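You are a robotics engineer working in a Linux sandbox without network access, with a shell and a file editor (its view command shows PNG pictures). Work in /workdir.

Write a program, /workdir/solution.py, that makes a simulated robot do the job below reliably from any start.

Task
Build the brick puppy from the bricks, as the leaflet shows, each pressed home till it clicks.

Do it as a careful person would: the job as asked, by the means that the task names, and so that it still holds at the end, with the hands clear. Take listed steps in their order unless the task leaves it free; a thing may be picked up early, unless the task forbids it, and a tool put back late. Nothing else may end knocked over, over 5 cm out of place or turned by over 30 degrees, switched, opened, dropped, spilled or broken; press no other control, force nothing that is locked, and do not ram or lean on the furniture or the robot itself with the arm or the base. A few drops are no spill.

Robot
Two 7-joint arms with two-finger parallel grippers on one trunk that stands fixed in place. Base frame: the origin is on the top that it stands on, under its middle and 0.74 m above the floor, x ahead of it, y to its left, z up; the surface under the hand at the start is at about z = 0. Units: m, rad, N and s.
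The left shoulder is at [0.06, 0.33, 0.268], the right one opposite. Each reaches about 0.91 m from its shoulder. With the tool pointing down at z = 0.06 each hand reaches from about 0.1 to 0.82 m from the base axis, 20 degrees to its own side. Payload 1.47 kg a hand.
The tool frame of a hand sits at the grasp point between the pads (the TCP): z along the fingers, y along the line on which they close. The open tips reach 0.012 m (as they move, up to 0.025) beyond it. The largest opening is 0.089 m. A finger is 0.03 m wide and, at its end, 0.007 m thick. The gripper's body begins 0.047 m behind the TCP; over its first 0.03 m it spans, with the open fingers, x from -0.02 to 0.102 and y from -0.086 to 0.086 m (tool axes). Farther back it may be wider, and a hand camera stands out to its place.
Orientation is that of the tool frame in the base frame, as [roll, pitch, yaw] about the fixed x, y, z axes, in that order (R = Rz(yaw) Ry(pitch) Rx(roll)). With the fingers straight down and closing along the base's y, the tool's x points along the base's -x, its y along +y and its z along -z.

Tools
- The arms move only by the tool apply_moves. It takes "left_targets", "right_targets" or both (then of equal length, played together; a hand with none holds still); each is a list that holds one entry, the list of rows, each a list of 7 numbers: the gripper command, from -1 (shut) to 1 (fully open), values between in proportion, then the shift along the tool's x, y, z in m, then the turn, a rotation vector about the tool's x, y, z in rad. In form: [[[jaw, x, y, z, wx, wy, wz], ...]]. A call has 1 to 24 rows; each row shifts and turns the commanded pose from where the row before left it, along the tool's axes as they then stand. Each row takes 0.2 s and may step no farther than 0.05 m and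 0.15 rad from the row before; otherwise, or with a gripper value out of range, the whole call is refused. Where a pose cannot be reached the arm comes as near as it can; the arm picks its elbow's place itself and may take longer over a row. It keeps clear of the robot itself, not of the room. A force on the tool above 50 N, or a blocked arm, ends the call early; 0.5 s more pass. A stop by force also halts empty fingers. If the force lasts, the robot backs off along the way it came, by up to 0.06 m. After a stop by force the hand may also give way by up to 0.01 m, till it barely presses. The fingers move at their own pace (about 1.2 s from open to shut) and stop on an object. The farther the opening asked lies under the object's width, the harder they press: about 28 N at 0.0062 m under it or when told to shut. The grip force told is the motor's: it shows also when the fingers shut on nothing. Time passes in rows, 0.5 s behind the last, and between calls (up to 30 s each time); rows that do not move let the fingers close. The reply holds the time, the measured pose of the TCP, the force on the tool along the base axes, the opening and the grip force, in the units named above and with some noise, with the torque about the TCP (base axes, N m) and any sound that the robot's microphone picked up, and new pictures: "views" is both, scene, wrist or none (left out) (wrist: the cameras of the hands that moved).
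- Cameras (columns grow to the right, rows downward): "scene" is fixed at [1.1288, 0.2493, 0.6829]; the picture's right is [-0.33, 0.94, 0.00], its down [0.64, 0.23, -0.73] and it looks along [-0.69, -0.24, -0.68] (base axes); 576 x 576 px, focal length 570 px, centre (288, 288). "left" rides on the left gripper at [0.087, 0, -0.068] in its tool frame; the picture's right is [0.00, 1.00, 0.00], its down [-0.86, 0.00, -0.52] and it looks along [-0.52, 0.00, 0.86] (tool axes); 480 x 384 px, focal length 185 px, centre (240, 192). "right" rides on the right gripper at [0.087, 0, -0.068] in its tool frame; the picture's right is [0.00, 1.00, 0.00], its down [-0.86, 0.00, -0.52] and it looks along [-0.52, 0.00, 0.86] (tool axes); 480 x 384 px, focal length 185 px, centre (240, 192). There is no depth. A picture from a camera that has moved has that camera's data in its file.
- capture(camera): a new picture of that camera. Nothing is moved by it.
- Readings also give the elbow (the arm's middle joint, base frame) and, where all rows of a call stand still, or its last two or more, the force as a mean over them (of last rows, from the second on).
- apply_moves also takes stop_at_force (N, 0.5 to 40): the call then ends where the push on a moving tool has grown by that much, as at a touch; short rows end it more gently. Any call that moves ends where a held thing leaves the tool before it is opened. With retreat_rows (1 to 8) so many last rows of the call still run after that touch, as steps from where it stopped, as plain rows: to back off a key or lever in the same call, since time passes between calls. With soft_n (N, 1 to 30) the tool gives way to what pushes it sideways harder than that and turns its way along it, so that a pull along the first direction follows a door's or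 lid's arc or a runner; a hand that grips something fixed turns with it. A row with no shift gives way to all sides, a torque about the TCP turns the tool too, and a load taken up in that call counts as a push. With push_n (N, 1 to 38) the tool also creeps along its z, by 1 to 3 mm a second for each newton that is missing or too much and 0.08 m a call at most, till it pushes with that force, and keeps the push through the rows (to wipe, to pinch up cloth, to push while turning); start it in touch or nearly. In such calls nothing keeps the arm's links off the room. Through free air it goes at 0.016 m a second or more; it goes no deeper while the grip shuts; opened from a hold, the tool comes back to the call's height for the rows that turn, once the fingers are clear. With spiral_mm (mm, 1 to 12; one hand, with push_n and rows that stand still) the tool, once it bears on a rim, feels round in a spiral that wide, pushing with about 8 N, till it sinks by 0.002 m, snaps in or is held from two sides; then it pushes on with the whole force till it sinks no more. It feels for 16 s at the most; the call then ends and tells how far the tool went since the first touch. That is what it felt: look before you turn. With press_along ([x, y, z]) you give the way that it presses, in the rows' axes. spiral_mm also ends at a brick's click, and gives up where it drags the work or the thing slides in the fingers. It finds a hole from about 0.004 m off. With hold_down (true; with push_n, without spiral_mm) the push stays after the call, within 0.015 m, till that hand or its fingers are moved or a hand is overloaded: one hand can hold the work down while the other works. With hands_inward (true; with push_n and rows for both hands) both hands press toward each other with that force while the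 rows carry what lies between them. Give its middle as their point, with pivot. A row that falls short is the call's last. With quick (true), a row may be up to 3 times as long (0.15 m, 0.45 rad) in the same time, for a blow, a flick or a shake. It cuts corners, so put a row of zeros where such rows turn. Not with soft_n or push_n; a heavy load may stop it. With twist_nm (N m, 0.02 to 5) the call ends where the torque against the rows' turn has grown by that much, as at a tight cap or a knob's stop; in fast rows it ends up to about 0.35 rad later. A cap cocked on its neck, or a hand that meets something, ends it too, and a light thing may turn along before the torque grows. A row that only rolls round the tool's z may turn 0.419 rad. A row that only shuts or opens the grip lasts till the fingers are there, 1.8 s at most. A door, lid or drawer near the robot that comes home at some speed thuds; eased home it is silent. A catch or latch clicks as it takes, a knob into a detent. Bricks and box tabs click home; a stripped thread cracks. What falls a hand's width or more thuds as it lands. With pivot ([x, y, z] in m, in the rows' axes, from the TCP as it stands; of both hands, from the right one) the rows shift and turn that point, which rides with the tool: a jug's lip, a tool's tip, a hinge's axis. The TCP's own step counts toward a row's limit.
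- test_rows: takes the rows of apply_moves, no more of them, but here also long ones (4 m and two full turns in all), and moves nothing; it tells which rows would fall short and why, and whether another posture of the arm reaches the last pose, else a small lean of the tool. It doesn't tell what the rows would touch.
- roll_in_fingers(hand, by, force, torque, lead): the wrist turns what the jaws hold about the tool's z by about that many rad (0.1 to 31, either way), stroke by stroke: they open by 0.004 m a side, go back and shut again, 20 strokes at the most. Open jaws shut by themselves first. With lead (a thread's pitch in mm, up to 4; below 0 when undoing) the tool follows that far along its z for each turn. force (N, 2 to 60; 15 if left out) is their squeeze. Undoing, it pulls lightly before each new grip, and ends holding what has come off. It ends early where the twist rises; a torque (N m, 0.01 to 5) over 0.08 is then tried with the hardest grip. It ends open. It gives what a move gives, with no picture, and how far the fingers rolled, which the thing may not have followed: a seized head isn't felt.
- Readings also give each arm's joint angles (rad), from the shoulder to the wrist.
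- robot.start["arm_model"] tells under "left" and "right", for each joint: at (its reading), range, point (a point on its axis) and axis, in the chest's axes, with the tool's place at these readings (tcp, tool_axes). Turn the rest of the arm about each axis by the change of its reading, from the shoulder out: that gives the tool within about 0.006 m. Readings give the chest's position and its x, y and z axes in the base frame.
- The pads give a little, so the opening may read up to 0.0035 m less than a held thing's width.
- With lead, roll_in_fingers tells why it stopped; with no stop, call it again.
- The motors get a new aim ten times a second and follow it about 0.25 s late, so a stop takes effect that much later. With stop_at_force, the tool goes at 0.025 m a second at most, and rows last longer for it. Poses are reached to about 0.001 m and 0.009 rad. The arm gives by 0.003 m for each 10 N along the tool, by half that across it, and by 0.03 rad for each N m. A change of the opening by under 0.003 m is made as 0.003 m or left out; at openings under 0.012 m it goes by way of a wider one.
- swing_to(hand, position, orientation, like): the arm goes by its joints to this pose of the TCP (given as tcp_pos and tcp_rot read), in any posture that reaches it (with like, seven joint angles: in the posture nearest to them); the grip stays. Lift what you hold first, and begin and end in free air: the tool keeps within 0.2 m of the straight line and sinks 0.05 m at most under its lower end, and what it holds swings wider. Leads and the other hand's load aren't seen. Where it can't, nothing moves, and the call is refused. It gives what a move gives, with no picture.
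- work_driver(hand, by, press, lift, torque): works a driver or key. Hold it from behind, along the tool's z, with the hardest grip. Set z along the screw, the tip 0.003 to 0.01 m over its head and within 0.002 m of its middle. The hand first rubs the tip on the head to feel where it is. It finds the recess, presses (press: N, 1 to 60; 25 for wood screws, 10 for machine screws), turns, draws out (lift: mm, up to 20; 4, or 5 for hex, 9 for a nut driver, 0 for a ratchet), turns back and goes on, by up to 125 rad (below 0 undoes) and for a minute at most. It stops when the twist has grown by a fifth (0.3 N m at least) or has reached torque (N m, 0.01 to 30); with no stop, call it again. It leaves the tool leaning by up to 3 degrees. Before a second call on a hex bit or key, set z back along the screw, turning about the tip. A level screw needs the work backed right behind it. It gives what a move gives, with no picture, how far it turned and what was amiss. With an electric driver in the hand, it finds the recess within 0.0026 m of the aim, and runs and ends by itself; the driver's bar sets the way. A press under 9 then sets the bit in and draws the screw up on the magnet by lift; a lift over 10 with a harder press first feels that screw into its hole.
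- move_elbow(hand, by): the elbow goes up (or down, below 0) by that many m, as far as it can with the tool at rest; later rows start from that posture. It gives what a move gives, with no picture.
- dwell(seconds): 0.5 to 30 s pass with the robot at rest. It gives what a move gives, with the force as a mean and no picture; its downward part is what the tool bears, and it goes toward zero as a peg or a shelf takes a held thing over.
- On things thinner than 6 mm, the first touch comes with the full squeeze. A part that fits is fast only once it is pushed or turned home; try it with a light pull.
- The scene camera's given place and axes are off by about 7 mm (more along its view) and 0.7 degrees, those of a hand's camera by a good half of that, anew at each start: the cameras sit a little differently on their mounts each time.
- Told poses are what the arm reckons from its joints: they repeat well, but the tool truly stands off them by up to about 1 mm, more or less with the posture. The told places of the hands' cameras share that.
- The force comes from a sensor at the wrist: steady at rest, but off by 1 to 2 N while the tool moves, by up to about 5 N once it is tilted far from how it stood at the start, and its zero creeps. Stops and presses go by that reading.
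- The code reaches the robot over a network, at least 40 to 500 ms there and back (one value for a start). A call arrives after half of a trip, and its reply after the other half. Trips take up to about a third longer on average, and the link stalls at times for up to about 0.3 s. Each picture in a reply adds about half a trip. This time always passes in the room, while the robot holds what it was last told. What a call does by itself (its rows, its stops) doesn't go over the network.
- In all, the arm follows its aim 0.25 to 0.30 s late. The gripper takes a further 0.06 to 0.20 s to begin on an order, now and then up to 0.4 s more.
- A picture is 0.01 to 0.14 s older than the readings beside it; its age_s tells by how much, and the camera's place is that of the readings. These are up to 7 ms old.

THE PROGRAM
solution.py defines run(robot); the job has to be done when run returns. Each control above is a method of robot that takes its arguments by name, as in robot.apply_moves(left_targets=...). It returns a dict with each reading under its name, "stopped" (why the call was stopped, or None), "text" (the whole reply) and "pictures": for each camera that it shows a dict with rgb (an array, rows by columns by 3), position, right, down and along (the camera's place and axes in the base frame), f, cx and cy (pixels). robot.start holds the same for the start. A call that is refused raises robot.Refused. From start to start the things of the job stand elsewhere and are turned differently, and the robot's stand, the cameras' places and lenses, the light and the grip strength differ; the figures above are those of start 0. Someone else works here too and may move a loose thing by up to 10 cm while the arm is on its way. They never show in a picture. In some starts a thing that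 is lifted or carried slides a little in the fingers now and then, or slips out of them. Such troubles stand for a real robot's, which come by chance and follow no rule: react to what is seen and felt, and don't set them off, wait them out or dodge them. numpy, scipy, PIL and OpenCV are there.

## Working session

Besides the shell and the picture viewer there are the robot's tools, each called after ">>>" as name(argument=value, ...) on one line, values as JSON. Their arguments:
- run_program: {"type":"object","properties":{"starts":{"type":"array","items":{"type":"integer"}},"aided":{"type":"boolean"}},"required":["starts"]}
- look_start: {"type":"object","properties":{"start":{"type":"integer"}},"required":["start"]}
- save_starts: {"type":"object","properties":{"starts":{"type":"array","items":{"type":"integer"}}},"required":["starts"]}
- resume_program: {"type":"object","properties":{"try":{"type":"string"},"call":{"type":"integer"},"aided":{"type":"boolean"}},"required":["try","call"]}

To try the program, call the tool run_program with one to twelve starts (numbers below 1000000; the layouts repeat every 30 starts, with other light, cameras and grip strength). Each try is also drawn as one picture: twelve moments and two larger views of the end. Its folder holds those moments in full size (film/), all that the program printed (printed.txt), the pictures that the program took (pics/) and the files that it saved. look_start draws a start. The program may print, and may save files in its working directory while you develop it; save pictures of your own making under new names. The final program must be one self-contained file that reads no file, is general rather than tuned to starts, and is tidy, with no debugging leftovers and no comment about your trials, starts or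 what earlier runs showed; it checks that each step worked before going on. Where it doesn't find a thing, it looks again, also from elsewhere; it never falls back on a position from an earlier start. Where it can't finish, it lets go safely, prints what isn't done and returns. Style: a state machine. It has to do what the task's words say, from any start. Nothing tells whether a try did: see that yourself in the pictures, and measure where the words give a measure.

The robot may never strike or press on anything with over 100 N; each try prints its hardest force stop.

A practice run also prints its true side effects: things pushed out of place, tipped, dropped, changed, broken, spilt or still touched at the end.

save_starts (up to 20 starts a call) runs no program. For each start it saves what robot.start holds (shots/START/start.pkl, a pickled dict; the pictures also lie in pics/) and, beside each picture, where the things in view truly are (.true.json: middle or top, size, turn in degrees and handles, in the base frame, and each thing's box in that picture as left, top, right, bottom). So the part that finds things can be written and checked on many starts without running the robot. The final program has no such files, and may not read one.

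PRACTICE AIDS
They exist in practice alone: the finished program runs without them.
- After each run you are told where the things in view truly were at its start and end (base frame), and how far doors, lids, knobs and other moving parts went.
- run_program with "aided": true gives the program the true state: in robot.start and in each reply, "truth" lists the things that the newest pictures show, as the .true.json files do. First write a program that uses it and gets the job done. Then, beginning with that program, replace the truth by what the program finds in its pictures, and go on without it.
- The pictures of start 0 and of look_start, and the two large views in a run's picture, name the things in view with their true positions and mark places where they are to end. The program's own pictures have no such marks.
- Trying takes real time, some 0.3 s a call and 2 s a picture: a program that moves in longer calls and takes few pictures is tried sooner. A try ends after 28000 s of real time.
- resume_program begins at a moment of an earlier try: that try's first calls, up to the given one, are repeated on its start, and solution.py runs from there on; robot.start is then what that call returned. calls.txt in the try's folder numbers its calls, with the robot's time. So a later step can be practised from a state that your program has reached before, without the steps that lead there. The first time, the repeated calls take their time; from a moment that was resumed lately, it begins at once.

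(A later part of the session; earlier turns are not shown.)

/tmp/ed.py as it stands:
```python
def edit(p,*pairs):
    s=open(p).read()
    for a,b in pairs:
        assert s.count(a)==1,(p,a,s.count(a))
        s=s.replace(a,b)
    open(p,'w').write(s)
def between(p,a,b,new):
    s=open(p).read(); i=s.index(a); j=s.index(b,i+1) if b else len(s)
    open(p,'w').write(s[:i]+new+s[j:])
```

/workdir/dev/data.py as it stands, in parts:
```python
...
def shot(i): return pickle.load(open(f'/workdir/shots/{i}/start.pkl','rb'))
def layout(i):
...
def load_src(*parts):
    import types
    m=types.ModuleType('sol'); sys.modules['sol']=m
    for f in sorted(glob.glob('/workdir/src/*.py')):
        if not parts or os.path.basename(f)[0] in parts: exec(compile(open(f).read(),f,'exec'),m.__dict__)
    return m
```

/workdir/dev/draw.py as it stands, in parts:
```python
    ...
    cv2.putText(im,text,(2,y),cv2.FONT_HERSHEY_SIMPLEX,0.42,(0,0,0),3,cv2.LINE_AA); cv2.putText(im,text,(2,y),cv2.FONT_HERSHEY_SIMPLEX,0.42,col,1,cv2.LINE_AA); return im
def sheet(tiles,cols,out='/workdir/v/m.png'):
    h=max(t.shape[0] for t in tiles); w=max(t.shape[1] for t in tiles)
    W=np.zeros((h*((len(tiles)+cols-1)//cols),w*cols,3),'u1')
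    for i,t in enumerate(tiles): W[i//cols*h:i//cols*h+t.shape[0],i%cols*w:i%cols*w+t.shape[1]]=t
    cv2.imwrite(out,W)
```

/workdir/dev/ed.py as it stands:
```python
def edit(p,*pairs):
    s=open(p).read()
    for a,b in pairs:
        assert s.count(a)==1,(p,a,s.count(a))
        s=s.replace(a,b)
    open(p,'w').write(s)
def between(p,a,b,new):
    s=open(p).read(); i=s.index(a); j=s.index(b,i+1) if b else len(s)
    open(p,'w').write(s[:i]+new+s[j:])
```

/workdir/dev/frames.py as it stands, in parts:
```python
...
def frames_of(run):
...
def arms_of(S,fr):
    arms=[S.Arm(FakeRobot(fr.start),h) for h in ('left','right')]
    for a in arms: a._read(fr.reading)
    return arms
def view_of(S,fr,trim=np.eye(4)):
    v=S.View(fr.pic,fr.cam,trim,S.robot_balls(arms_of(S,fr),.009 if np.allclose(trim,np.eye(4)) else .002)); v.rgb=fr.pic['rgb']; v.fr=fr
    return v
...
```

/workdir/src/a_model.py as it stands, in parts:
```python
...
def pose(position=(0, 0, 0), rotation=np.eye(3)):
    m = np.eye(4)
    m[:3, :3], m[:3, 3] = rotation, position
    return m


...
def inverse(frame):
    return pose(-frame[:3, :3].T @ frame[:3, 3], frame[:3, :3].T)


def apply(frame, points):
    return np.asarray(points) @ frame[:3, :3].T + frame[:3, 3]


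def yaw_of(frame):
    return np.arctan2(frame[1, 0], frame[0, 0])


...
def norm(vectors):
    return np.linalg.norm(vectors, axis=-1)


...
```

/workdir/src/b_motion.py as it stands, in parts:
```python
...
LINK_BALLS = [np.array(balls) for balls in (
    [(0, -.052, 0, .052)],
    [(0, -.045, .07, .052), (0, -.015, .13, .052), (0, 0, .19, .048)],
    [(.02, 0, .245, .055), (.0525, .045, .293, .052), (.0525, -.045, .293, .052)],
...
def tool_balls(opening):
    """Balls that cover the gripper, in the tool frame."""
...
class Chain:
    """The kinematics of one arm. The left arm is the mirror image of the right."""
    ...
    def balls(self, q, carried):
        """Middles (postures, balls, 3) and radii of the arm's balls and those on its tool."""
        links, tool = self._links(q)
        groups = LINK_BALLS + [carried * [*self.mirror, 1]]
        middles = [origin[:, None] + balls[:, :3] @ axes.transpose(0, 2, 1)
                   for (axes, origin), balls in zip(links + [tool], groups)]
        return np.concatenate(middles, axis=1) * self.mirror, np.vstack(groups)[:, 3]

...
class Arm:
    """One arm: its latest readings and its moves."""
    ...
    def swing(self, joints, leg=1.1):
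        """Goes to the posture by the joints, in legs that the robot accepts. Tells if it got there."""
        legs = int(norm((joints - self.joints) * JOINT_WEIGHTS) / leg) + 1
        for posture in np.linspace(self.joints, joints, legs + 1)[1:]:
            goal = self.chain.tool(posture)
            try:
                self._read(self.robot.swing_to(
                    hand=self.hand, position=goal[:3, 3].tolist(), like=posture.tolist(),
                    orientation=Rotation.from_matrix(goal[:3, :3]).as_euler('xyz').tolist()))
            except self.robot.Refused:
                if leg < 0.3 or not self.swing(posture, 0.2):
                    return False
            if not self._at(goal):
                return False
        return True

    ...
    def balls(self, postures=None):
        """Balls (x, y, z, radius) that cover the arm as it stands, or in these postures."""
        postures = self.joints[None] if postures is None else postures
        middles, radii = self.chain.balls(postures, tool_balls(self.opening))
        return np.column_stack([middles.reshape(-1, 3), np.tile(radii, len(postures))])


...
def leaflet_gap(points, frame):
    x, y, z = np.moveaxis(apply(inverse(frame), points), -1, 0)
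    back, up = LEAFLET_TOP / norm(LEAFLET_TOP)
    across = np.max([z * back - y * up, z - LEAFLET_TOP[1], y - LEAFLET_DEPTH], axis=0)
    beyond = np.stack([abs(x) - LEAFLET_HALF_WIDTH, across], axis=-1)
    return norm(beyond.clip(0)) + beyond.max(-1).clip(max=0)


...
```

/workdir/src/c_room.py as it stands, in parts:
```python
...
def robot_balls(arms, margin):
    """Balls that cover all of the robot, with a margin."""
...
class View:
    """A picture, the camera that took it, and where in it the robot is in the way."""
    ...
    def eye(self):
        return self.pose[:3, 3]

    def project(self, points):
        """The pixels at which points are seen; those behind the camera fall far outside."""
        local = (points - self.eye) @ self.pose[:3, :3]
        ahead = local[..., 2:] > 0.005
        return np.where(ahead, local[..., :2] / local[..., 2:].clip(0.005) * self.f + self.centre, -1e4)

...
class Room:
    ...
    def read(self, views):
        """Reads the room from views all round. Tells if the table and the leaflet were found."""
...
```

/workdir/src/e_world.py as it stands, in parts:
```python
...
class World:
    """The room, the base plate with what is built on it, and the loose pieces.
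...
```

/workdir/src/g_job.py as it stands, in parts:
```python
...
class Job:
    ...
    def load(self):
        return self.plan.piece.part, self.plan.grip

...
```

```bash
cd /workdir; cat dev/tl.py | head -30; grep -n "STATE\|SETBACK\|REFUSED\|INSPECTED" runs/025_start116/notes.txt | awk '/ 8 white slope/{f=1} f' | head -40 | cut -c1-200; grep -n "white slope'" runs/025_start116/notes.txt | cut -c1-260 | tail -8
```

```text
"""tl.py run from to : compact timeline."""
import sys,re,glob
run,a,b=sys.argv[1],int(sys.argv[2]),int(sys.argv[3]); call=0; out=''
AB={'CHOOSE':'','APPROACH':'A','GRASP':'G','SET_DOWN':'D','RECOVER':'R','INSPECT':'I','SEARCH':'s','CARRY':'C','ALIGN':'L','PRESS':'P','PRESS_TOP':'T','CHECK':'K','CALIBRATE':'cal'}
for l in open(glob.glob('/workdir/runs/'+run+'*')[0]+'/notes.txt'):
    m=re.match(r'  #(\d+)',l)
    if m: call=int(m.group(1))
    if not a<=call<=b: continue
    if l.startswith('STATE'):
        s=l.split()[1]; out+=AB.get(s,s)+(l.split()[-1] if 'RELAY' in l else '')
    elif 'REFUSED' in l: out+='!'
    elif 'thud' in l or 'pop' in l: out+='*thud*' if 'thud' in l else '*pop*'
    elif l.startswith('DROP'): out+='\n#%d '%call+l.strip()+' '
    elif l.startswith('SETBACK'): out+='('+' '.join(l.split()[-3:])+')'
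    elif l.startswith('INSPECTED'):
        l=re.sub(r"array|two-by-|[\[\]\(\)',]| brick",'',l.strip()); l=re.sub(r'\s+',' ',l).replace('0.','.')
        out+='\n  #%d %s '%(call,l[10:].replace('stray None','-'))
print(out)
612:STATE FIRM 8 white slope cpu 170 
613:STATE CHOOSE 8 white slope cpu 170 
614:STATE APPROACH 8 white slope cpu 173 
620:STATE CHOOSE 8 white slope cpu 177 
621:STATE APPROACH 8 white slope cpu 179 
631:STATE CHOOSE 8 white slope cpu 181 
632:STATE SEARCH 8 white slope cpu 181 
641:STATE CHOOSE 8 white slope cpu 184 
642:STATE SEARCH 8 white slope cpu 184 
654:STATE CHOOSE 8 white slope cpu 189 
655:STATE SEARCH 8 white slope cpu 189 
662:STATE CHOOSE 8 white slope cpu 192 
663:STATE SEARCH 8 white slope cpu 192 
671:  #383 REFUSED swing_to it found no way there; nothing moved
675:  #387 REFUSED swing_to it found no way there; nothing moved
681:  #393 REFUSED swing_to it found no way there; nothing moved
686:  #398 REFUSED swing_to it found no way there; nothing moved
691:STATE CHOOSE 8 white slope cpu 198 
692:STATE SEARCH 8 white slope cpu 198 
697:STATE CHOOSE 8 white slope cpu 199 
698:STATE SEARCH 8 white slope cpu 199 
710:STATE CHOOSE 8 white slope cpu 207 
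711:STATE SEARCH 8 white slope cpu 207 
717:STATE CHOOSE 8 white slope cpu 208 
718:STATE APPROACH 8 white slope cpu 210 
724:STATE INSPECT 8 white slope cpu 210 
747:INSPECTED 4 white slope [0.09  0.213 0.   ] stray None true []
748:STATE CHOOSE 8 white slope cpu 219 
749:STATE APPROACH 8 white slope cpu 220 
754:STATE CHOOSE 8 white slope cpu 220 
755:STATE SEARCH 8 white slope cpu 220 
761:STATE CHOOSE 8 white slope cpu 222 
762:STATE APPROACH 8 white slope cpu 223 
768:STATE CHOOSE 8 white slope cpu 224 
769:STATE SEARCH 8 white slope cpu 224 
776:STATE CHOOSE 8 white slope cpu 226 
777:STATE SEARCH 8 white slope cpu 226 
787:STATE CHOOSE 8 white slope cpu 231 
788:STATE SEARCH 8 white slope cpu 231 
790:  #452 REFUSED swing_to it found no way there; nothing moved
915:SAW scan [('beige slope', 0.593, -0.058, 0.0), ('brown 2x4 brick', 0.765, -0.131, 0.0), ('brown 2x4 brick', 0.546, -0.35, 0.0), ('white slope', 0.545, -0.312, 0.0)]
1112:SAW scan [('brown tile', 0.4, 0.125, 0.0), ('white slope', 0.088, 0.213, 0.0)]
1140:SAW scan [('white slope', 0.096, 0.219, 0.0)]
1144:SAW scan [('white slope', 0.098, 0.216, 0.0)]
1200:SAW scan [('white slope', 0.098, 0.216, 0.0)]
1204:SAW scan [('white slope', 0.098, 0.216, 0.0)]
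1256:SAW scan [('white slope', 0.096, 0.221, 0.0)]
1258:SAW scan [('brown 2x4 brick', -0.267, 0.129, 0.0), ('white slope', 0.095, 0.218, 0.0)]
```

View /workdir/runs/025_start116/film.png

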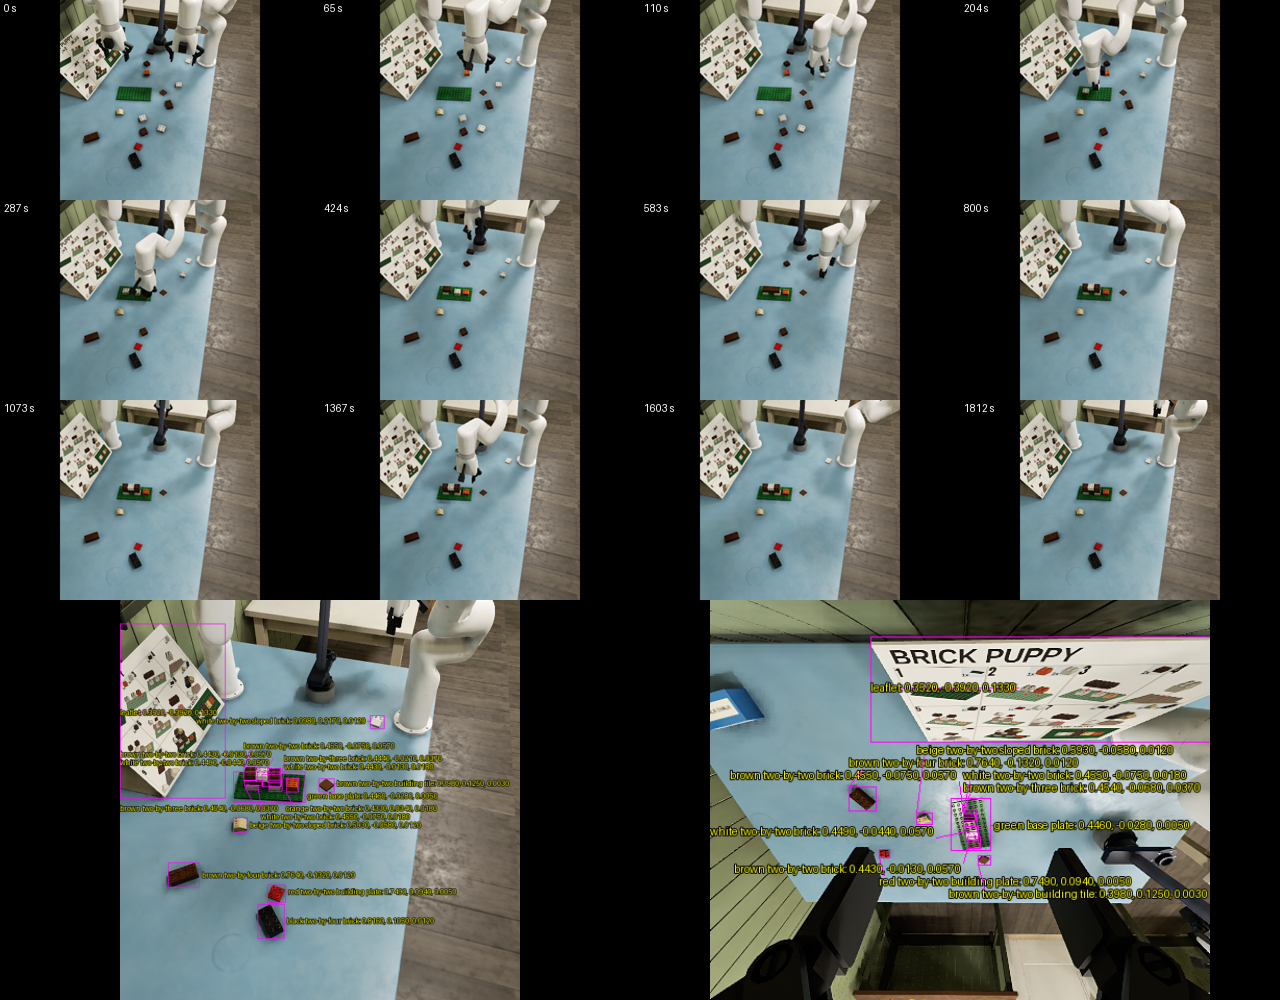

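```bash
cd /workdir/dev; cat > leaf.py <<'E'
from data import *
for d in sorted(glob.glob('/workdir/runs/01[5-8]*')+glob.glob('/workdir/runs/02[4-9]*')):
    if not os.path.exists(d+'/log.pkl'): continue
    L=pickle.load(open(d+'/log.pkl','rb')); n=0; prev=None; pn=0
    for name,kw,r in L:
        if name=='note': continue
        n+=name!='start'
        if isinstance(r,dict):
            for t in r.get('truth') or []:
                if t['name']=='leaflet':
                    c=np.r_[t['centre'][:2],t['yaw']]
                    if prev is not None and np.linalg.norm(c[:2]-prev[:2])>0.003: print(d[-12:],'calls',pn,n,prev,c)
                    prev=c; pn=n
E
python leaf.py; python tl.py 025_start116 0 480 | cut -c1-400
```

```text
025_start116 calls 359 360 [  0.344  -0.336 174.   ] [  0.343  -0.342 175.   ]
025_start116 calls 360 361 [  0.343  -0.342 175.   ] [  0.339  -0.351 178.   ]
025_start116 calls 371 378 [  0.34  -0.35 178.  ] [   0.352   -0.392 -179.   ]
SURVEYcalAG(not gripped squarely)RI
  #46 4 white 2x2 .327 .199 .033 - true  AGCLPKFIRMAGCLPKFIRMAGCLPKFIRMAGCLPKFIRMAG-0.25(brown 2x3 brick)RI
  #173 4 brown 2x3 .074 -.048 .068 - true  AG0.25(brown 2x3 brick)RI
  #196 4 brown 2x3 .075 -.048 .068 - true  AG1.00D!RI
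  #227 4 brown 2x3 .322 -.062 .033 - true  AGCLPKFIRMAAGCLPKFIRMAGCLPKFIRMAGCLPKFIRMAAssss!!!!sssAI
  #431 4 white slope .09 .213 . - true  AsAsss!!AsAssssI
```

```bash
cd /workdir; awk '/#340 /{f=1} /#400 /{f=0} f' runs/025_start116/notes.txt | grep -v "SAW find_plate" | cut -c1-330
```

```text
  #340 apply left 688.6  [0.444, -0.014, 0.081] F [-1.3, 1.8, 8.8] w 0.0317 
  #341 apply left 689.9  [0.4439, -0.0142, 0.0781] F [0.9, 0.5, 8.4] w 0.0317 ['heard: click']
  #342 apply left 691.4  [0.4436, -0.0141, 0.0781] F [-0.1, 0.6, 1.2] w 0.0317 
STATE CHECK 7 brown 2x2 brick cpu 170 
  #343 apply left 692.3  [0.4437, -0.0141, 0.0781] F [-0.5, 0.7, 0.8] w 0.0317 
SAW held [0.29 0.12 0.  ]
BIAS 7 left [ 0.02 -0.21 -0.01] [-0.  2.  2.]
  #344 apply left 694.2  [0.4437, -0.0141, 0.0781] F [0.0, 0.7, 0.5] w 0.0464 
  #345 apply left 695.5  [0.4434, -0.0144, 0.1329] F [-0.2, 0.6, 0.2] w 0.0464 
  #346 apply left 696.5  [0.4435, -0.0145, 0.1326] F [-0.3, 0.5, 0.2] w 0.0464 
SAW confirm True
STATE FIRM 8 white slope cpu 170 
STATE CHOOSE 8 white slope cpu 170 
STATE APPROACH 8 white slope cpu 173 
  #347 swing left 701.4  [0.2032, 0.046, 0.1311] F [0.0, 0.5, 0.0] w 0.0464 
  #348 swing left 702.8  [0.0968, 0.2132, 0.1067] F [0.3, 0.7, -0.3] w 0.0464 
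  #349 apply left 703.7  [0.0969, 0.213, 0.1066] F [-0.1, 0.7, -0.4] w 0.0464 
SAW scan []
STATE CHOOSE 8 white slope cpu 177 
STATE APPROACH 8 white slope cpu 179 
  #350 swing right 711.2  [0.4801, -0.3296, 0.4276] F [0.0, -0.4, -0.4] w 0.0888 
  #351 swing left 713.5  [0.1758, 0.1822, 0.1731] F [0.5, 1.0, -0.4] w 0.0464 
  #352 swing left 714.9  [0.2793, 0.0069, 0.1356] F [0.0, 0.9, -0.1] w 0.0464 
  #353 swing left 716.3  [0.3795, -0.1656, 0.1065] F [-0.3, 0.8, 0.4] w 0.0464 
  #354 swing left 717.7  [0.5629, -0.2354, 0.107] F [-0.8, -0.1, 1.1] w 0.0464 
  #355 swing left 719.3  [0.5923, -0.2857, 0.1055] F [-0.7, 0.5, 1.2] w 0.0464 
  #356 apply left 720.2  [0.5924, -0.2858, 0.1055] F [-0.9, 0.6, 0.9] w 0.0464 
SAW scan [('brown 2x4 brick', 0.532, -0.409, 0.0)]
STATE CHOOSE 8 white slope cpu 181 
STATE SEARCH 8 white slope cpu 181 
  #357 swing left 723.3  [0.6108, -0.096, 0.303] F [-0.2, 0.7, 0.8] w 0.0464 
  #358 swing left 725.6  [0.5114, 0.1851, 0.5018] F [-0.2, 0.7, 0.3] w 0.0464 
  #359 swing left 728.0  [0.4472, 0.1663, 0.4281] F [-0.2, 0.8, 0.2] w 0.0464 
  #360 swing right 729.7  [0.5083, -0.2781, 0.3571] F [0.0, 0.0, -0.1] w 0.0888 
  #361 swing right 731.2  [0.5312, -0.2954, 0.2191] F [0.0, -0.2, -0.1] w 0.0888 
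  #362 apply right 732.2  [0.5312, -0.2949, 0.2194] F [0.0, -0.2, -0.2] w 0.0888 
SAW scan []
STATE CHOOSE 8 white slope cpu 184 
STATE SEARCH 8 white slope cpu 184 
  #363 swing right 738.8  [0.5096, -0.2794, 0.3538] F [0.4, -0.1, -0.2] w 0.0888 
  #364 swing right 740.3  [0.4799, -0.3305, 0.428] F [0.0, 0.1, -0.2] w 0.0888 
  #365 swing left 742.3  [0.2251, 0.0404, 0.4743] F [0.0, 0.7, 0.4] w 0.0464 
  #366 swing left 743.9  [0.0286, 0.0899, 0.5031] F [0.0, 0.7, 0.4] w 0.0464 
  #367 swing left 745.5  [-0.0435, 0.2236, 0.5135] F [-0.3, 0.7, 0.1] w 0.0464 
  #368 swing left 748.3  [-0.2133, 0.0906, 0.3591] F [-0.2, 0.9, 0.9] w 0.0464 
  #369 swing left 751.0  [-0.3018, 0.0742, 0.1341] F [-0.3, 0.4, 0.3] w 0.0464 
  #370 swing left 752.9  [-0.285, -0.0234, 0.1101] F [0.0, 0.7, 0.4] w 0.0464 
  #371 apply left 754.6  [-0.2848, -0.0243, 0.11] F [0.1, 0.6, 0.4] w 0.0464 
SAW scan [('brown 2x4 brick', -0.266, -0.073, 0.0), ('brown 2x4 brick', -0.266, -0.144, 0.0)]
STATE CHOOSE 8 white slope cpu 189 
STATE SEARCH 8 white slope cpu 189 
  #372 swing right 759.4  [0.4758, -0.2637, 0.6781] F [0.4, 0.2, -0.5] w 0.0888 
  #373 swing right 761.3  [0.6078, -0.0532, 0.6144] F [-0.3, 0.5, -0.4] w 0.0888 ['the right upper arm leant on something, up to 5 N']
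  #374 swing right 763.3  [0.7372, -0.133, 0.1703] F [-0.1, -0.1, 0.1] w 0.0888 ['the right upper arm leant on something, up to 5 N']
  #375 apply right 764.2  [0.737, -0.1325, 0.1701] F [-0.1, 0.0, -0.2] w 0.0888 
SAW scan []
STATE CHOOSE 8 white slope cpu 192 
STATE SEARCH 8 white slope cpu 192 
  #376 swing right 769.3  [0.6174, -0.0674, 0.5915] F [0.1, 0.0, -0.3] w 0.0888 
  #377 swing right 771.1  [0.4864, -0.2577, 0.657] F [-0.3, -0.2, -0.4] w 0.0888 
  #378 swing right 772.9  [0.4796, -0.3302, 0.4277] F [0.2, -0.2, -0.1] w 0.0888 
  #379 swing left 774.9  [-0.2818, 0.1203, 0.3038] F [0.0, 0.9, 0.4] w 0.0464 
  #380 swing left 777.2  [-0.1562, 0.275, 0.4341] F [-0.2, 0.6, 0.4] w 0.0464 
  #381 swing left 781.4  [0.0591, 0.374, 0.4645] F [-0.1, 0.9, 0.7] w 0.0464 
  #382 swing left 784.1  [-0.1742, 0.3787, 0.3478] F [-0.2, 0.7, 0.2] w 0.0464 
  #383 REFUSED swing_to it found no way there; nothing moved
  #384 swing left 785.4  [-0.202, 0.3267, 0.3125] F [-0.2, 0.6, -0.1] w 0.0464 
  #385 swing left 786.5  [-0.2112, 0.2621, 0.28] F [-0.1, 0.9, 0.1] w 0.0464 
  #386 swing left 787.7  [-0.1995, 0.1899, 0.2536] F [0.2, 0.9, -0.1] w 0.0464 
  #387 REFUSED swing_to it found no way there; nothing moved
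  #388 swing right 790.4  [0.4795, -0.3299, 0.4284] F [0.2, 0.0, -0.3] w 0.0888 
  #389 swing left 792.5  [-0.1428, 0.2064, 0.3408] F [0.1, 0.8, -0.4] w 0.0464 
  #390 swing left 793.7  [-0.1321, 0.2355, 0.4371] F [0.1, 0.6, -0.5] w 0.0464 
  #391 swing left 795.1  [-0.0574, 0.2882, 0.4794] F [0.2, 0.8, -0.1] w 0.0464 
  #392 swing left 799.0  [-0.0275, 0.4088, 0.4667] F [0.1, 0.8, 0.1] w 0.0464 
  #393 REFUSED swing_to it found no way there; nothing moved
  #394 swing left 800.3  [-0.0837, 0.4014, 0.4697] F [0.1, 0.7, 0.0] w 0.0464 
  #395 swing left 801.4  [-0.1412, 0.3804, 0.462] F [0.3, 1.0, -0.1] w 0.0464 
  #396 swing left 802.5  [-0.1965, 0.3436, 0.4452] F [0.4, 0.5, -0.1] w 0.0464 
  #397 swing left 803.8  [-0.2432, 0.2917, 0.4182] F [0.3, 0.9, -0.3] w 0.0464 
  #398 REFUSED swing_to it found no way there; nothing moved
  #399 swing right 806.1  [0.5407, -0.2982, 0.3006] F [0.0, 0.5, -0.2] w 0.0888 
```

```bash
cd /workdir; grep -c "leant" runs/0{15,16,17,18,24,25}*/notes.txt | grep -v ":0"; grep -h "leant" runs/0{15,16,17,18,24,25}*/notes.txt | cut -c1-200 | head -20; cat dev/t_room.py | head -40; cat dev/tables.py | head -30
```

```text
runs/025_start116/notes.txt:2
  #373 swing right 761.3  [0.6078, -0.0532, 0.6144] F [-0.3, 0.5, -0.4] w 0.0888 ['the right upper arm leant on something, up to 5 N']
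  #374 swing right 763.3  [0.7372, -0.133, 0.1703] F [-0.1, -0.1, 0.1] w 0.0888 ['the right upper arm leant on something, up to 5 N']
from data import *
import time
S=load_src('a','b','c')
from types import SimpleNamespace as NS
def views_of(log,upto=None,cams=('left','right','scene')):
    start=log[0][2]; chains={h:S.Chain(h,start['arm_model'][h]['range']) for h in ('left','right')}
    last=start; V=[]
    for name,kw,r in log:
        if not isinstance(r,dict): continue
        if 'left_tcp_pos' in r: last=r
        for cam,p in r['pictures'].items():
            if cam not in cams: continue
            arms=[NS(chain=chains[h],joints=np.array(last[h+'_joint angles']),opening=last[h+'_grip_width']) for h in chains]
            v=S.View(p,cam,np.eye(4),S.robot_balls(arms)); v.rgb=p['rgb']; v.file=p['file']; v.truth=r.get('truth'); v.reading=last; V.append(v)
            if upto and len(V)>=upto: return V
    return V
if __name__=='__main__':
  tiles=[]
  for run in sys.argv[1:]:
    t=time.time(); V=views_of(load_log(run),10,('left','right')); t1=time.time()
    room=S.Room(); ok=room.read(V)
    i=int(run.split('start')[1]); L=[t for t in layout(i) if t['name']=='leaflet'][0]
    Lt=S.flat(*L['centre'][:2],np.radians(L['yaw']))@S.pose((0,-0.0965,0)); E=S.inverse(Lt)@room.leaflet
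    print(run,ok,'score %.2f'%room.score,'table',room.table[0][:2,3],np.degrees(S.yaw_of(room.table[0])).round(1),room.table[1]*2,'leaflet err',E[:2,3],np.degrees(S.yaw_of(E)).round(1),'wall behind %.3f'%(room.walls[0][1]-room.walls[0][0]@Lt[:2,3]),'rel yaw %.1f'%np.degrees(S.wrap(S.yaw_of(Lt)-S.yaw_of(room.table[0]),np.pi)),'%.1f %.1f'%(t1-t,time.time()-t1))
    shown,tables=room.maps
    im=np.dstack([tables/(shown+.01)*255]*3).astype('u1'); im[shown<.5]=(90,0,0)
    px=lambda P:np.round((np.asarray(P)[:,[1,0]]-S.GROUND[0,0,[1,0]])/S.CELL).astype(int)
    f,h=room.table; cv2.polylines(im,[px(S.apply(f,[(a*h[0],b*h[1],0) for a,b in((1,1),(1,-1),(-1,-1),(-1,1))]))],True,(0,0,255))
    cv2.polylines(im,[px(S.apply(room.leaflet,[(.21,0,0),(.21,.193,0),(-.21,.193,0),(-.21,0,0)]))],True,(0,255,0))
    tiles.append(im[::-1,::-1])
  while len(tiles)%4 and len(tiles)>4: tiles.append(0*im)
  cv2.imwrite('v/m.png',np.vstack([np.hstack(tiles[k:k+4]) for k in range(0,len(tiles),4)]))
from data import *
S=load_src('a','b','c')
from types import SimpleNamespace as NS
out={}
for i in range(30):
    V=[]
    for n in (i,i+30):
        if not os.path.exists(f'/workdir/shots/{n}'): continue
        s=shot(n); arms=[S.Arm(NS(start=s),h) for h in ('left','right')]
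        V+=[S.View(p,c,np.eye(4),S.robot_balls(arms)) for c,p in s['pictures'].items()]
    L=[t for t in layout(i) if t['name']=='leaflet'][0]
    Lt=S.flat(*L['centre'][:2],np.radians(L['yaw']))@S.pose((0,-0.0965,0))
    room=S.Room(); room.leaflet=Lt
    room._find_table(*room._votes(V),0.5)
    f,h=room.table
    k=np.round((S.yaw_of(Lt)-S.yaw_of(f))/S.QUARTER); f=f@S.flat(0,0,k*S.QUARTER); h=h[::-1] if k%2 else h
    back=f[:2,1]@f[:2,3]+h[1]
    print(i,f[:2,3],'yaw %.1f'%np.degrees(S.yaw_of(f)),h*2,'leaflet rel %.1f'%np.degrees(S.wrap(S.yaw_of(Lt)-S.yaw_of(f))),'wall behind %.3f'%(back-f[:2,1]@Lt[:2,3]),'leaflet along %.2f'%(f[:2,0]@(Lt[:2,3]-f[:2,3])),'shoulder-wall %.3f'%min(back-f[:2,1]@(0.06,y) for y in (.33,-.33)))
    out[i]=(f,h,Lt)
pickle.dump(out,open('/workdir/dev/tables.pkl','wb'))
```

```bash
cd /workdir/dev; cat > leaf2.py <<'E'
from frames import *
S=load_src()
T=pickle.load(open('tables.pkl','rb'))
run='025_start116'
F=frames_of(run); sv=[f for f in F if f.state=='SURVEY']
W=S.World(arms_of(S,sv[0])); W.room.read([view_of(S,f) for f in sv])
L=W.room.leaflet; Lt=T[26][2]
print('est',L[:2,3],np.degrees(S.yaw_of(L)),'true',Lt[:2,3],np.degrees(S.yaw_of(Lt)), 'table',W.room.table[0][:2,3],np.degrees(S.yaw_of(W.room.table[0])),W.room.table[1],T[26][0][:2,3],T[26][1])
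print([t for t in layout(26) if t['name']=='leaflet'])
rows=pickle.load(open('/workdir/runs/'+run+'/log.pkl','rb')); n=0; prev=None
ch=S.Chain('right',rows[0][2]['arm_model']['right']['range'])
for name,kw,r in rows:
    if name=='note': continue
    n+=name!='start'
    if isinstance(r,dict) and 'right_joint angles' in r:
        q=np.array(r['right_joint angles'])
        if prev is not None and abs(q-prev).max()>.05 and n<380:
            m,rad=ch.balls(np.linspace(prev,q,20),S.tool_balls(.0888))
            o=[]
            for X in (L,Lt):
                g=S.leaflet_gap(m,X)-rad; k=np.unravel_index(g.argmin(),g.shape); o.append((round(g.min()*1000),int(k[1]),S.apply(S.inverse(X),m[k]).round(3)))
            print(n,q.round(2),o)
        prev=q
E
OMP_NUM_THREADS=1 python leaf2.py
```

```text
est [ 0.31 -0.23] 174.0 true [ 0.3541 -0.24  ] 174.0 table [ 0.4423 -0.0379] 178.74555206298828 [0.7267 0.443 ] [ 0.4625 -0.045 ] [0.6725 0.435 ]
[{'name': 'leaflet', 'centre': [0.344, -0.336, 0.133], 'size': [0.42, 0.193, 0.265], 'yaw': 174.0, 'tilt': 0, 'foot_top_z': [0.0, 0.265], 'box': [0, 119, 157, 349]}]
4 [-0.24 -0.07  0.76  1.72  0.05  1.48 -2.64] [(-17, 0, array([0.245, 0.177, 0.268])), (28, 0, array([0.29 , 0.172, 0.268]))]
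6 [-0.22 -0.14  0.02  1.62  0.    1.66 -1.58] [(-18, 0, array([0.244, 0.177, 0.268])), (27, 0, array([0.289, 0.172, 0.268]))]
14 [-0.3  -0.15  0.09  1.62  0.01  1.66 -0.02] [(-18, 0, array([0.244, 0.177, 0.268])), (27, 0, array([0.289, 0.172, 0.268]))]
16 [-0.39 -0.15  0.17  1.62  0.02  1.66  1.54] [(-13, 0, array([0.249, 0.177, 0.268])), (31, 0, array([0.293, 0.171, 0.268]))]
18 [-0.48 -0.15  0.24  1.62  0.03  1.66  2.99] [(-9, 0, array([0.253, 0.175, 0.268])), (36, 0, array([0.298, 0.17 , 0.268]))]
174 [-0.94 -0.22  0.79  1.62  0.16  1.68  1.43] [(-5, 0, array([0.257, 0.174, 0.268])), (40, 0, array([0.302, 0.169, 0.268]))]
360 [-1.27 -0.4   1.13  1.81  0.39  1.47  2.09] [(14, 0, array([0.276, 0.161, 0.268])), (59, 0, array([0.321, 0.156, 0.268]))]
361 [-1.67 -0.64  1.48  2.    0.67  1.29  2.71] [(15, 41, array([-0.222,  0.09 ,  0.212])), (15, 41, array([-0.177,  0.085,  0.212]))]
363 [-1.33 -0.44  1.16  1.81  0.42  1.48  2.07] [(15, 41, array([-0.222,  0.09 ,  0.212])), (16, 41, array([-0.177,  0.085,  0.212]))]
364 [-0.94 -0.22  0.8   1.62  0.16  1.68  1.43] [(15, 0, array([0.277, 0.16 , 0.268])), (60, 0, array([0.322, 0.155, 0.268]))]
372 [-1.49 -0.65  0.61  1.26  1.01  1.77  1.05] [(15, 0, array([0.277, 0.16 , 0.268])), (60, 0, array([0.322, 0.155, 0.268]))]
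373 [-2.13 -1.12  0.47  0.91  1.89  1.9   0.61] [(27, 0, array([0.289, 0.135, 0.268])), (72, 0, array([0.334, 0.13 , 0.268]))]
374 [-2.76 -1.59  0.32  0.56  2.78  2.08  0.19] [(21, 0, array([0.262, 0.08 , 0.268])), (27, 2, array([0.175, 0.046, 0.265]))]
376 [-2.12 -1.12  0.56  0.92  1.81  1.9   0.58] [(21, 0, array([0.262, 0.08 , 0.268])), (27, 2, array([0.175, 0.046, 0.266]))]
377 [-1.51 -0.65  0.67  1.27  0.97  1.77  1.03] [(27, 0, array([0.289, 0.134, 0.268])), (73, 0, array([0.334, 0.129, 0.268]))]
378 [-0.94 -0.22  0.8   1.62  0.16  1.68  1.43] [(15, 0, array([0.277, 0.161, 0.268])), (60, 0, array([0.322, 0.155, 0.268]))]
```

```bash
cd /workdir/dev; cat > shoulder.py <<'E'
from data import *
from types import SimpleNamespace as NS
S=load_src('a','b','c')
tiles=[]
for i in range(40):
    s=shot(i); arms=[S.Arm(NS(start=s),h) for h in ('left','right')]
    v=S.View(s['pictures']['scene'],'scene',np.eye(4),S.robot_balls(arms,0))
    for a in arms:
        p=v.project(a.chain.shoulder)
        if 50<p[0]<526 and 25<p[1]<500 and len(tiles)<15:
            im=cv2.copyMakeBorder(s['pictures']['scene']['rgb'][...,::-1].copy(),100,100,100,100,cv2.BORDER_CONSTANT)
            k=2; c=np.int32(p)+100; im=cv2.resize(im[c[1]-70:c[1]+80,c[0]-70:c[0]+70],None,fx=k,fy=k,interpolation=cv2.INTER_CUBIC)
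            for j,b in enumerate(np.vstack([a.balls()[:4],[*a.chain.shoulder,.05]])):
                u=(v.project(b[:3])+100-c+(70,70))*k; r=b[3]/((b[:3]-v.eye)@v.pose[:3,2])*v.f*k
                cv2.circle(im,tuple(np.int32(u).tolist()),int(r),(0,0,255) if j==0 else (255,0,0) if j==4 else (0,160,0),1)
            cv2.putText(im,'%d %s q1 %.2f'%(i,a.hand[0],a.joints[0]),(2,295),0,.5,(0,255,255),1)
            tiles.append(im)
print(len(tiles))
while len(tiles)%5: tiles.append(0*tiles[0])
cv2.imwrite('/workdir/v/m.png',np.vstack([np.hstack(tiles[k:k+5]) for k in range(0,len(tiles),5)]))
E
OMP_NUM_THREADS=1 python shoulder.py
```

```text
15
```

View /workdir/v/m.png

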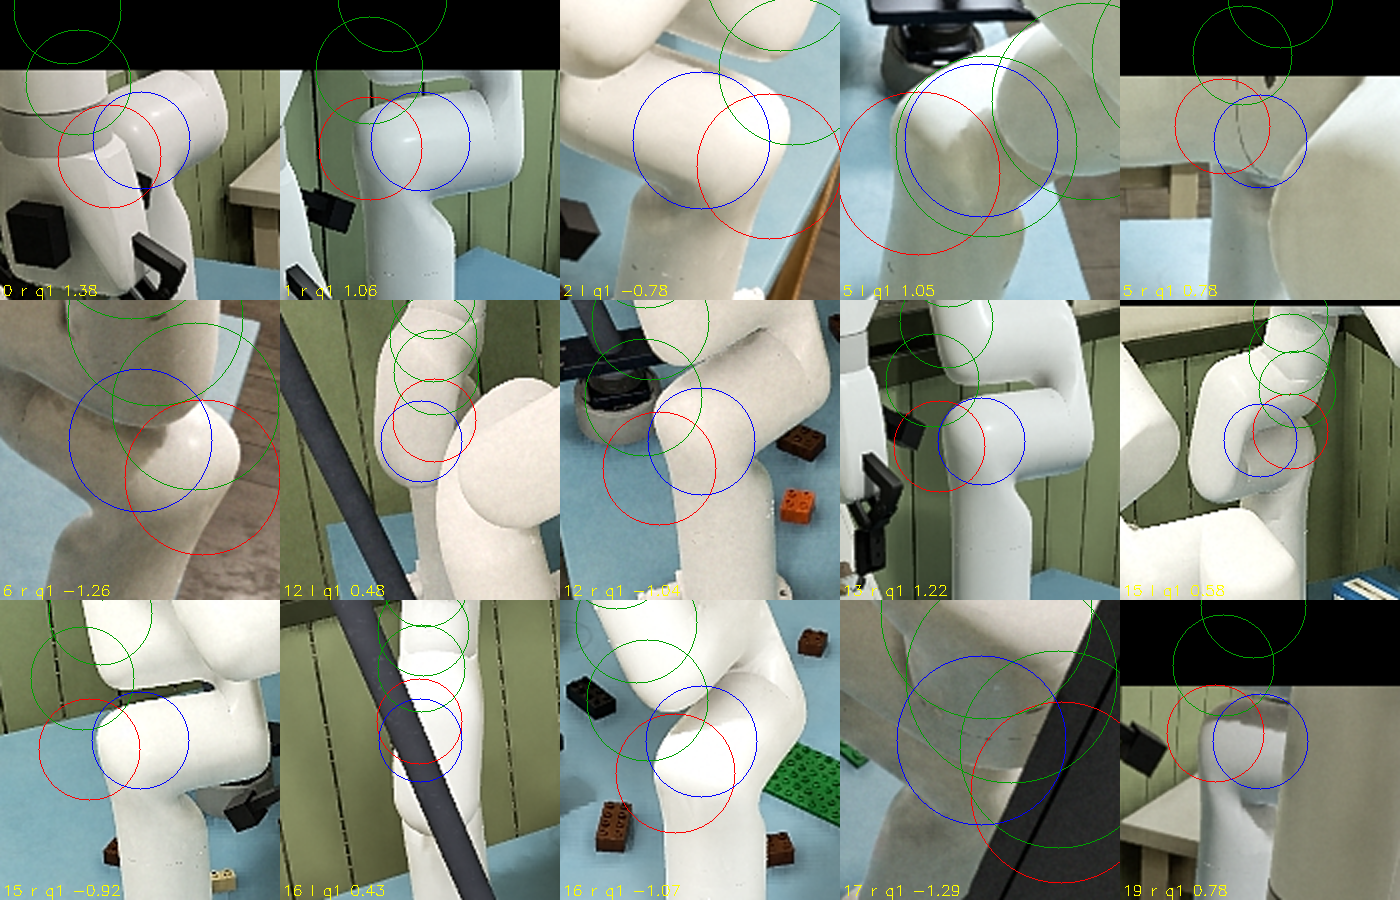

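```bash
cd /workdir/dev; cat > armfit.py <<'E'
from data import *
from types import SimpleNamespace as NS
S=load_src('a','b','c')
def outline(v,balls,k,shape,off):
    m=np.zeros(shape,np.uint8)
    ys,xs=np.mgrid[:shape[0],:shape[1]]
    rays=v.rays(np.dstack([xs/k+off[0],ys/k+off[1]]).astype(float))
    for b in balls:
        t=b[:3]-v.eye; d=S.norm(t)
        if d>b[3]: m|=(rays@(t/d)>np.sqrt(1-(b[3]/d)**2))
    return cv2.morphologyEx(m,cv2.MORPH_GRADIENT,np.ones((2,2)))>0
if __name__=='__main__':
    tiles=[]; ball=int(sys.argv[1]); skip=int(sys.argv[2]); half=float(sys.argv[3])
    for i in range(40):
        s=shot(i); arms=[S.Arm(NS(start=s),h) for h in ('left','right')]
        v=S.View(s['pictures']['scene'],'scene',np.eye(4),S.robot_balls(arms,0))
        for a in arms:
            B=a.balls(); p=v.project(B[ball,:3]); d=(B[ball,:3]-v.eye)@v.pose[:3,2]; R=int(half/d*v.f)
            if R*.5<p[0]<576-R*.5 and R*.5<p[1]<500 and 0<R<190 and len(tiles)<15:
                skip-=1
                if skip>=0: continue
                im=cv2.copyMakeBorder(s['pictures']['scene']['rgb'][...,::-1].copy(),200,200,200,200,cv2.BORDER_CONSTANT)
                c=np.int32(p); k=300/(2*R); im=cv2.resize(im[c[1]+200-R:c[1]+200+R,c[0]+200-R:c[0]+200+R],(300,300),interpolation=cv2.INTER_CUBIC)
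                im[outline(v,B[:-len(S.tool_balls(.05))+8],k,(300,300),c-R)]=(0,0,255)
                cv2.putText(im,'%d %s'%(i,a.hand[0]),(2,295),0,.5,(0,255,255),1)
                tiles.append(im)
    print(len(tiles))
    while len(tiles)%5: tiles.append(0*tiles[0])
    cv2.imwrite('/workdir/v/m.png',np.vstack([np.hstack(tiles[k:k+5]) for k in range(0,len(tiles),5)]))
E
cd ..; python - <<'E'
import sys; sys.path.insert(0,'dev')
from ed import *
edit('src/b_motion.py',("""    [(0, -.052, 0, .052)],
    [(0, -.045, .07, .052), (0, -.015, .13, .052), (0, 0, .19, .048)],""","""    [(0, -.02, 0, .052), (0, .03, 0, .052), (0, .08, 0, .054)],
    [(0, .08, .07, .052), (0, .035, .105, .05), (0, -.005, .11, .052), (0, 0, .18, .048)],"""))
E
cd dev; OMP_NUM_THREADS=1 python armfit.py 1 0 0.2
```

```text
15
```

View /workdir/v/m.png

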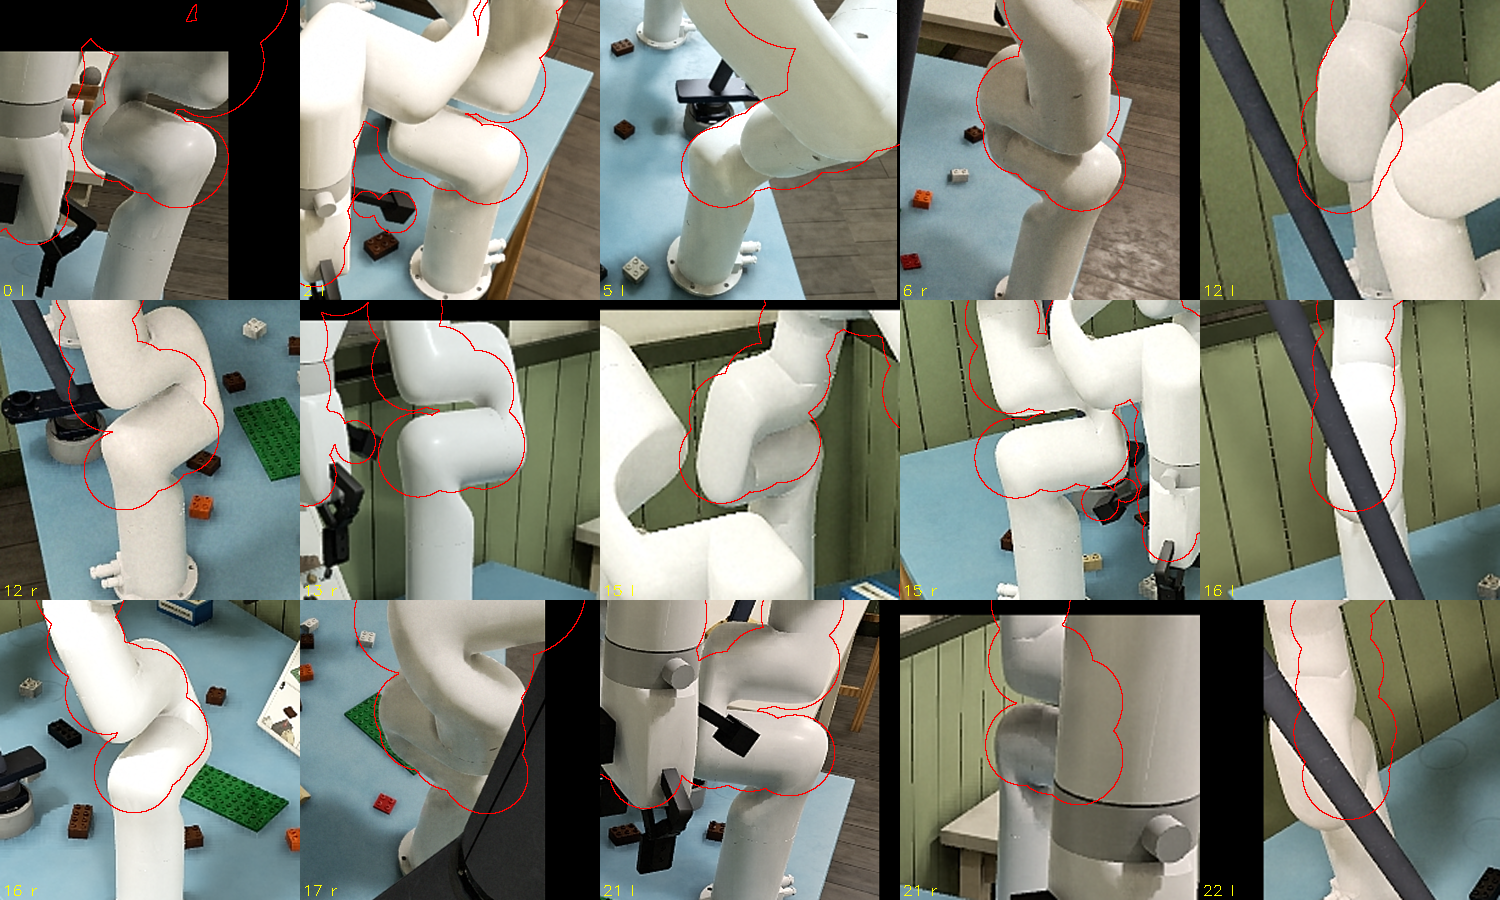

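```bash
cd /workdir; python - <<'E'
import sys; sys.path.insert(0,'dev')
from ed import *
edit('src/b_motion.py',("""    [(0, -.02, 0, .052), (0, .03, 0, .052), (0, .08, 0, .054)],
    [(0, .08, .07, .052), (0, .035, .105, .05), (0, -.005, .11, .052), (0, 0, .18, .048)],""","""    [(0, -.005, 0, .052), (0, .04, 0, .05), (0, .08, 0, .054)],
    [(0, .08, .06, .05), (0, .07, .115, .052), (0, 0, .105, .052), (0, 0, .18, .048)],"""))
E
cd dev; cat > armfit2.py <<'E'
from armfit import *
from frames import *
"wrist-camera pictures that show the other arm"
ball=int(sys.argv[1]); half=float(sys.argv[2]); rng=np.random.default_rng(int(sys.argv[3])); tiles=[]
for run in [os.path.basename(d) for d in sorted(glob.glob('/workdir/runs/02[45]*'))]:
    F=frames_of(run); cand=[]
    for f in F:
        a=[a for a in arms_of(S,f) if a.hand!=f.cam][0]; B=a.balls(); P=f.pic
        loc=np.array([P['right'],P['down'],P['along']])@(B[ball,:3]-P['position'])
        if loc[2]>0.2 and abs(loc[0]/loc[2])<1.0 and -0.85<loc[1]/loc[2]<0.35: cand.append((S.norm(loc)+rng.uniform(0,.15),f,B))
    for _,f,B in sorted(cand,key=lambda c:c[0])[:1]:
        v=view_of(S,f); p=v.project(B[ball,:3]); d=(B[ball,:3]-v.eye)@v.pose[:3,2]; R=min(190,int(half/d*v.f))
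        im=cv2.copyMakeBorder(v.rgb[...,::-1].copy(),200,200,200,200,cv2.BORDER_CONSTANT)
        c=np.int32(p); k=300/(2*R); im=cv2.resize(im[c[1]+200-R:c[1]+200+R,c[0]+200-R:c[0]+200+R],(300,300),interpolation=cv2.INTER_CUBIC)
        im[outline(v,B[:-len(S.tool_balls(.05))+8],k,(300,300),c-R)]=(0,0,255)
        cv2.putText(im,'%s not %s %.2f'%(run[-3:],f.cam[0],d),(2,295),0,.5,(0,255,255),1); tiles.append(im)
    if len(tiles)==15: break
print(len(tiles))
while len(tiles)%5: tiles.append(0*tiles[0])
cv2.imwrite('/workdir/v/m2.png',np.vstack([np.hstack(tiles[k:k+5]) for k in range(0,len(tiles),5)]))
E
OMP_NUM_THREADS=1 python armfit.py 11 0 0.25; cp ../v/m.png ../v/m1.png;  OMP_NUM_THREADS=1 python armfit.py 14 0 0.2
```

```text
4
8
```

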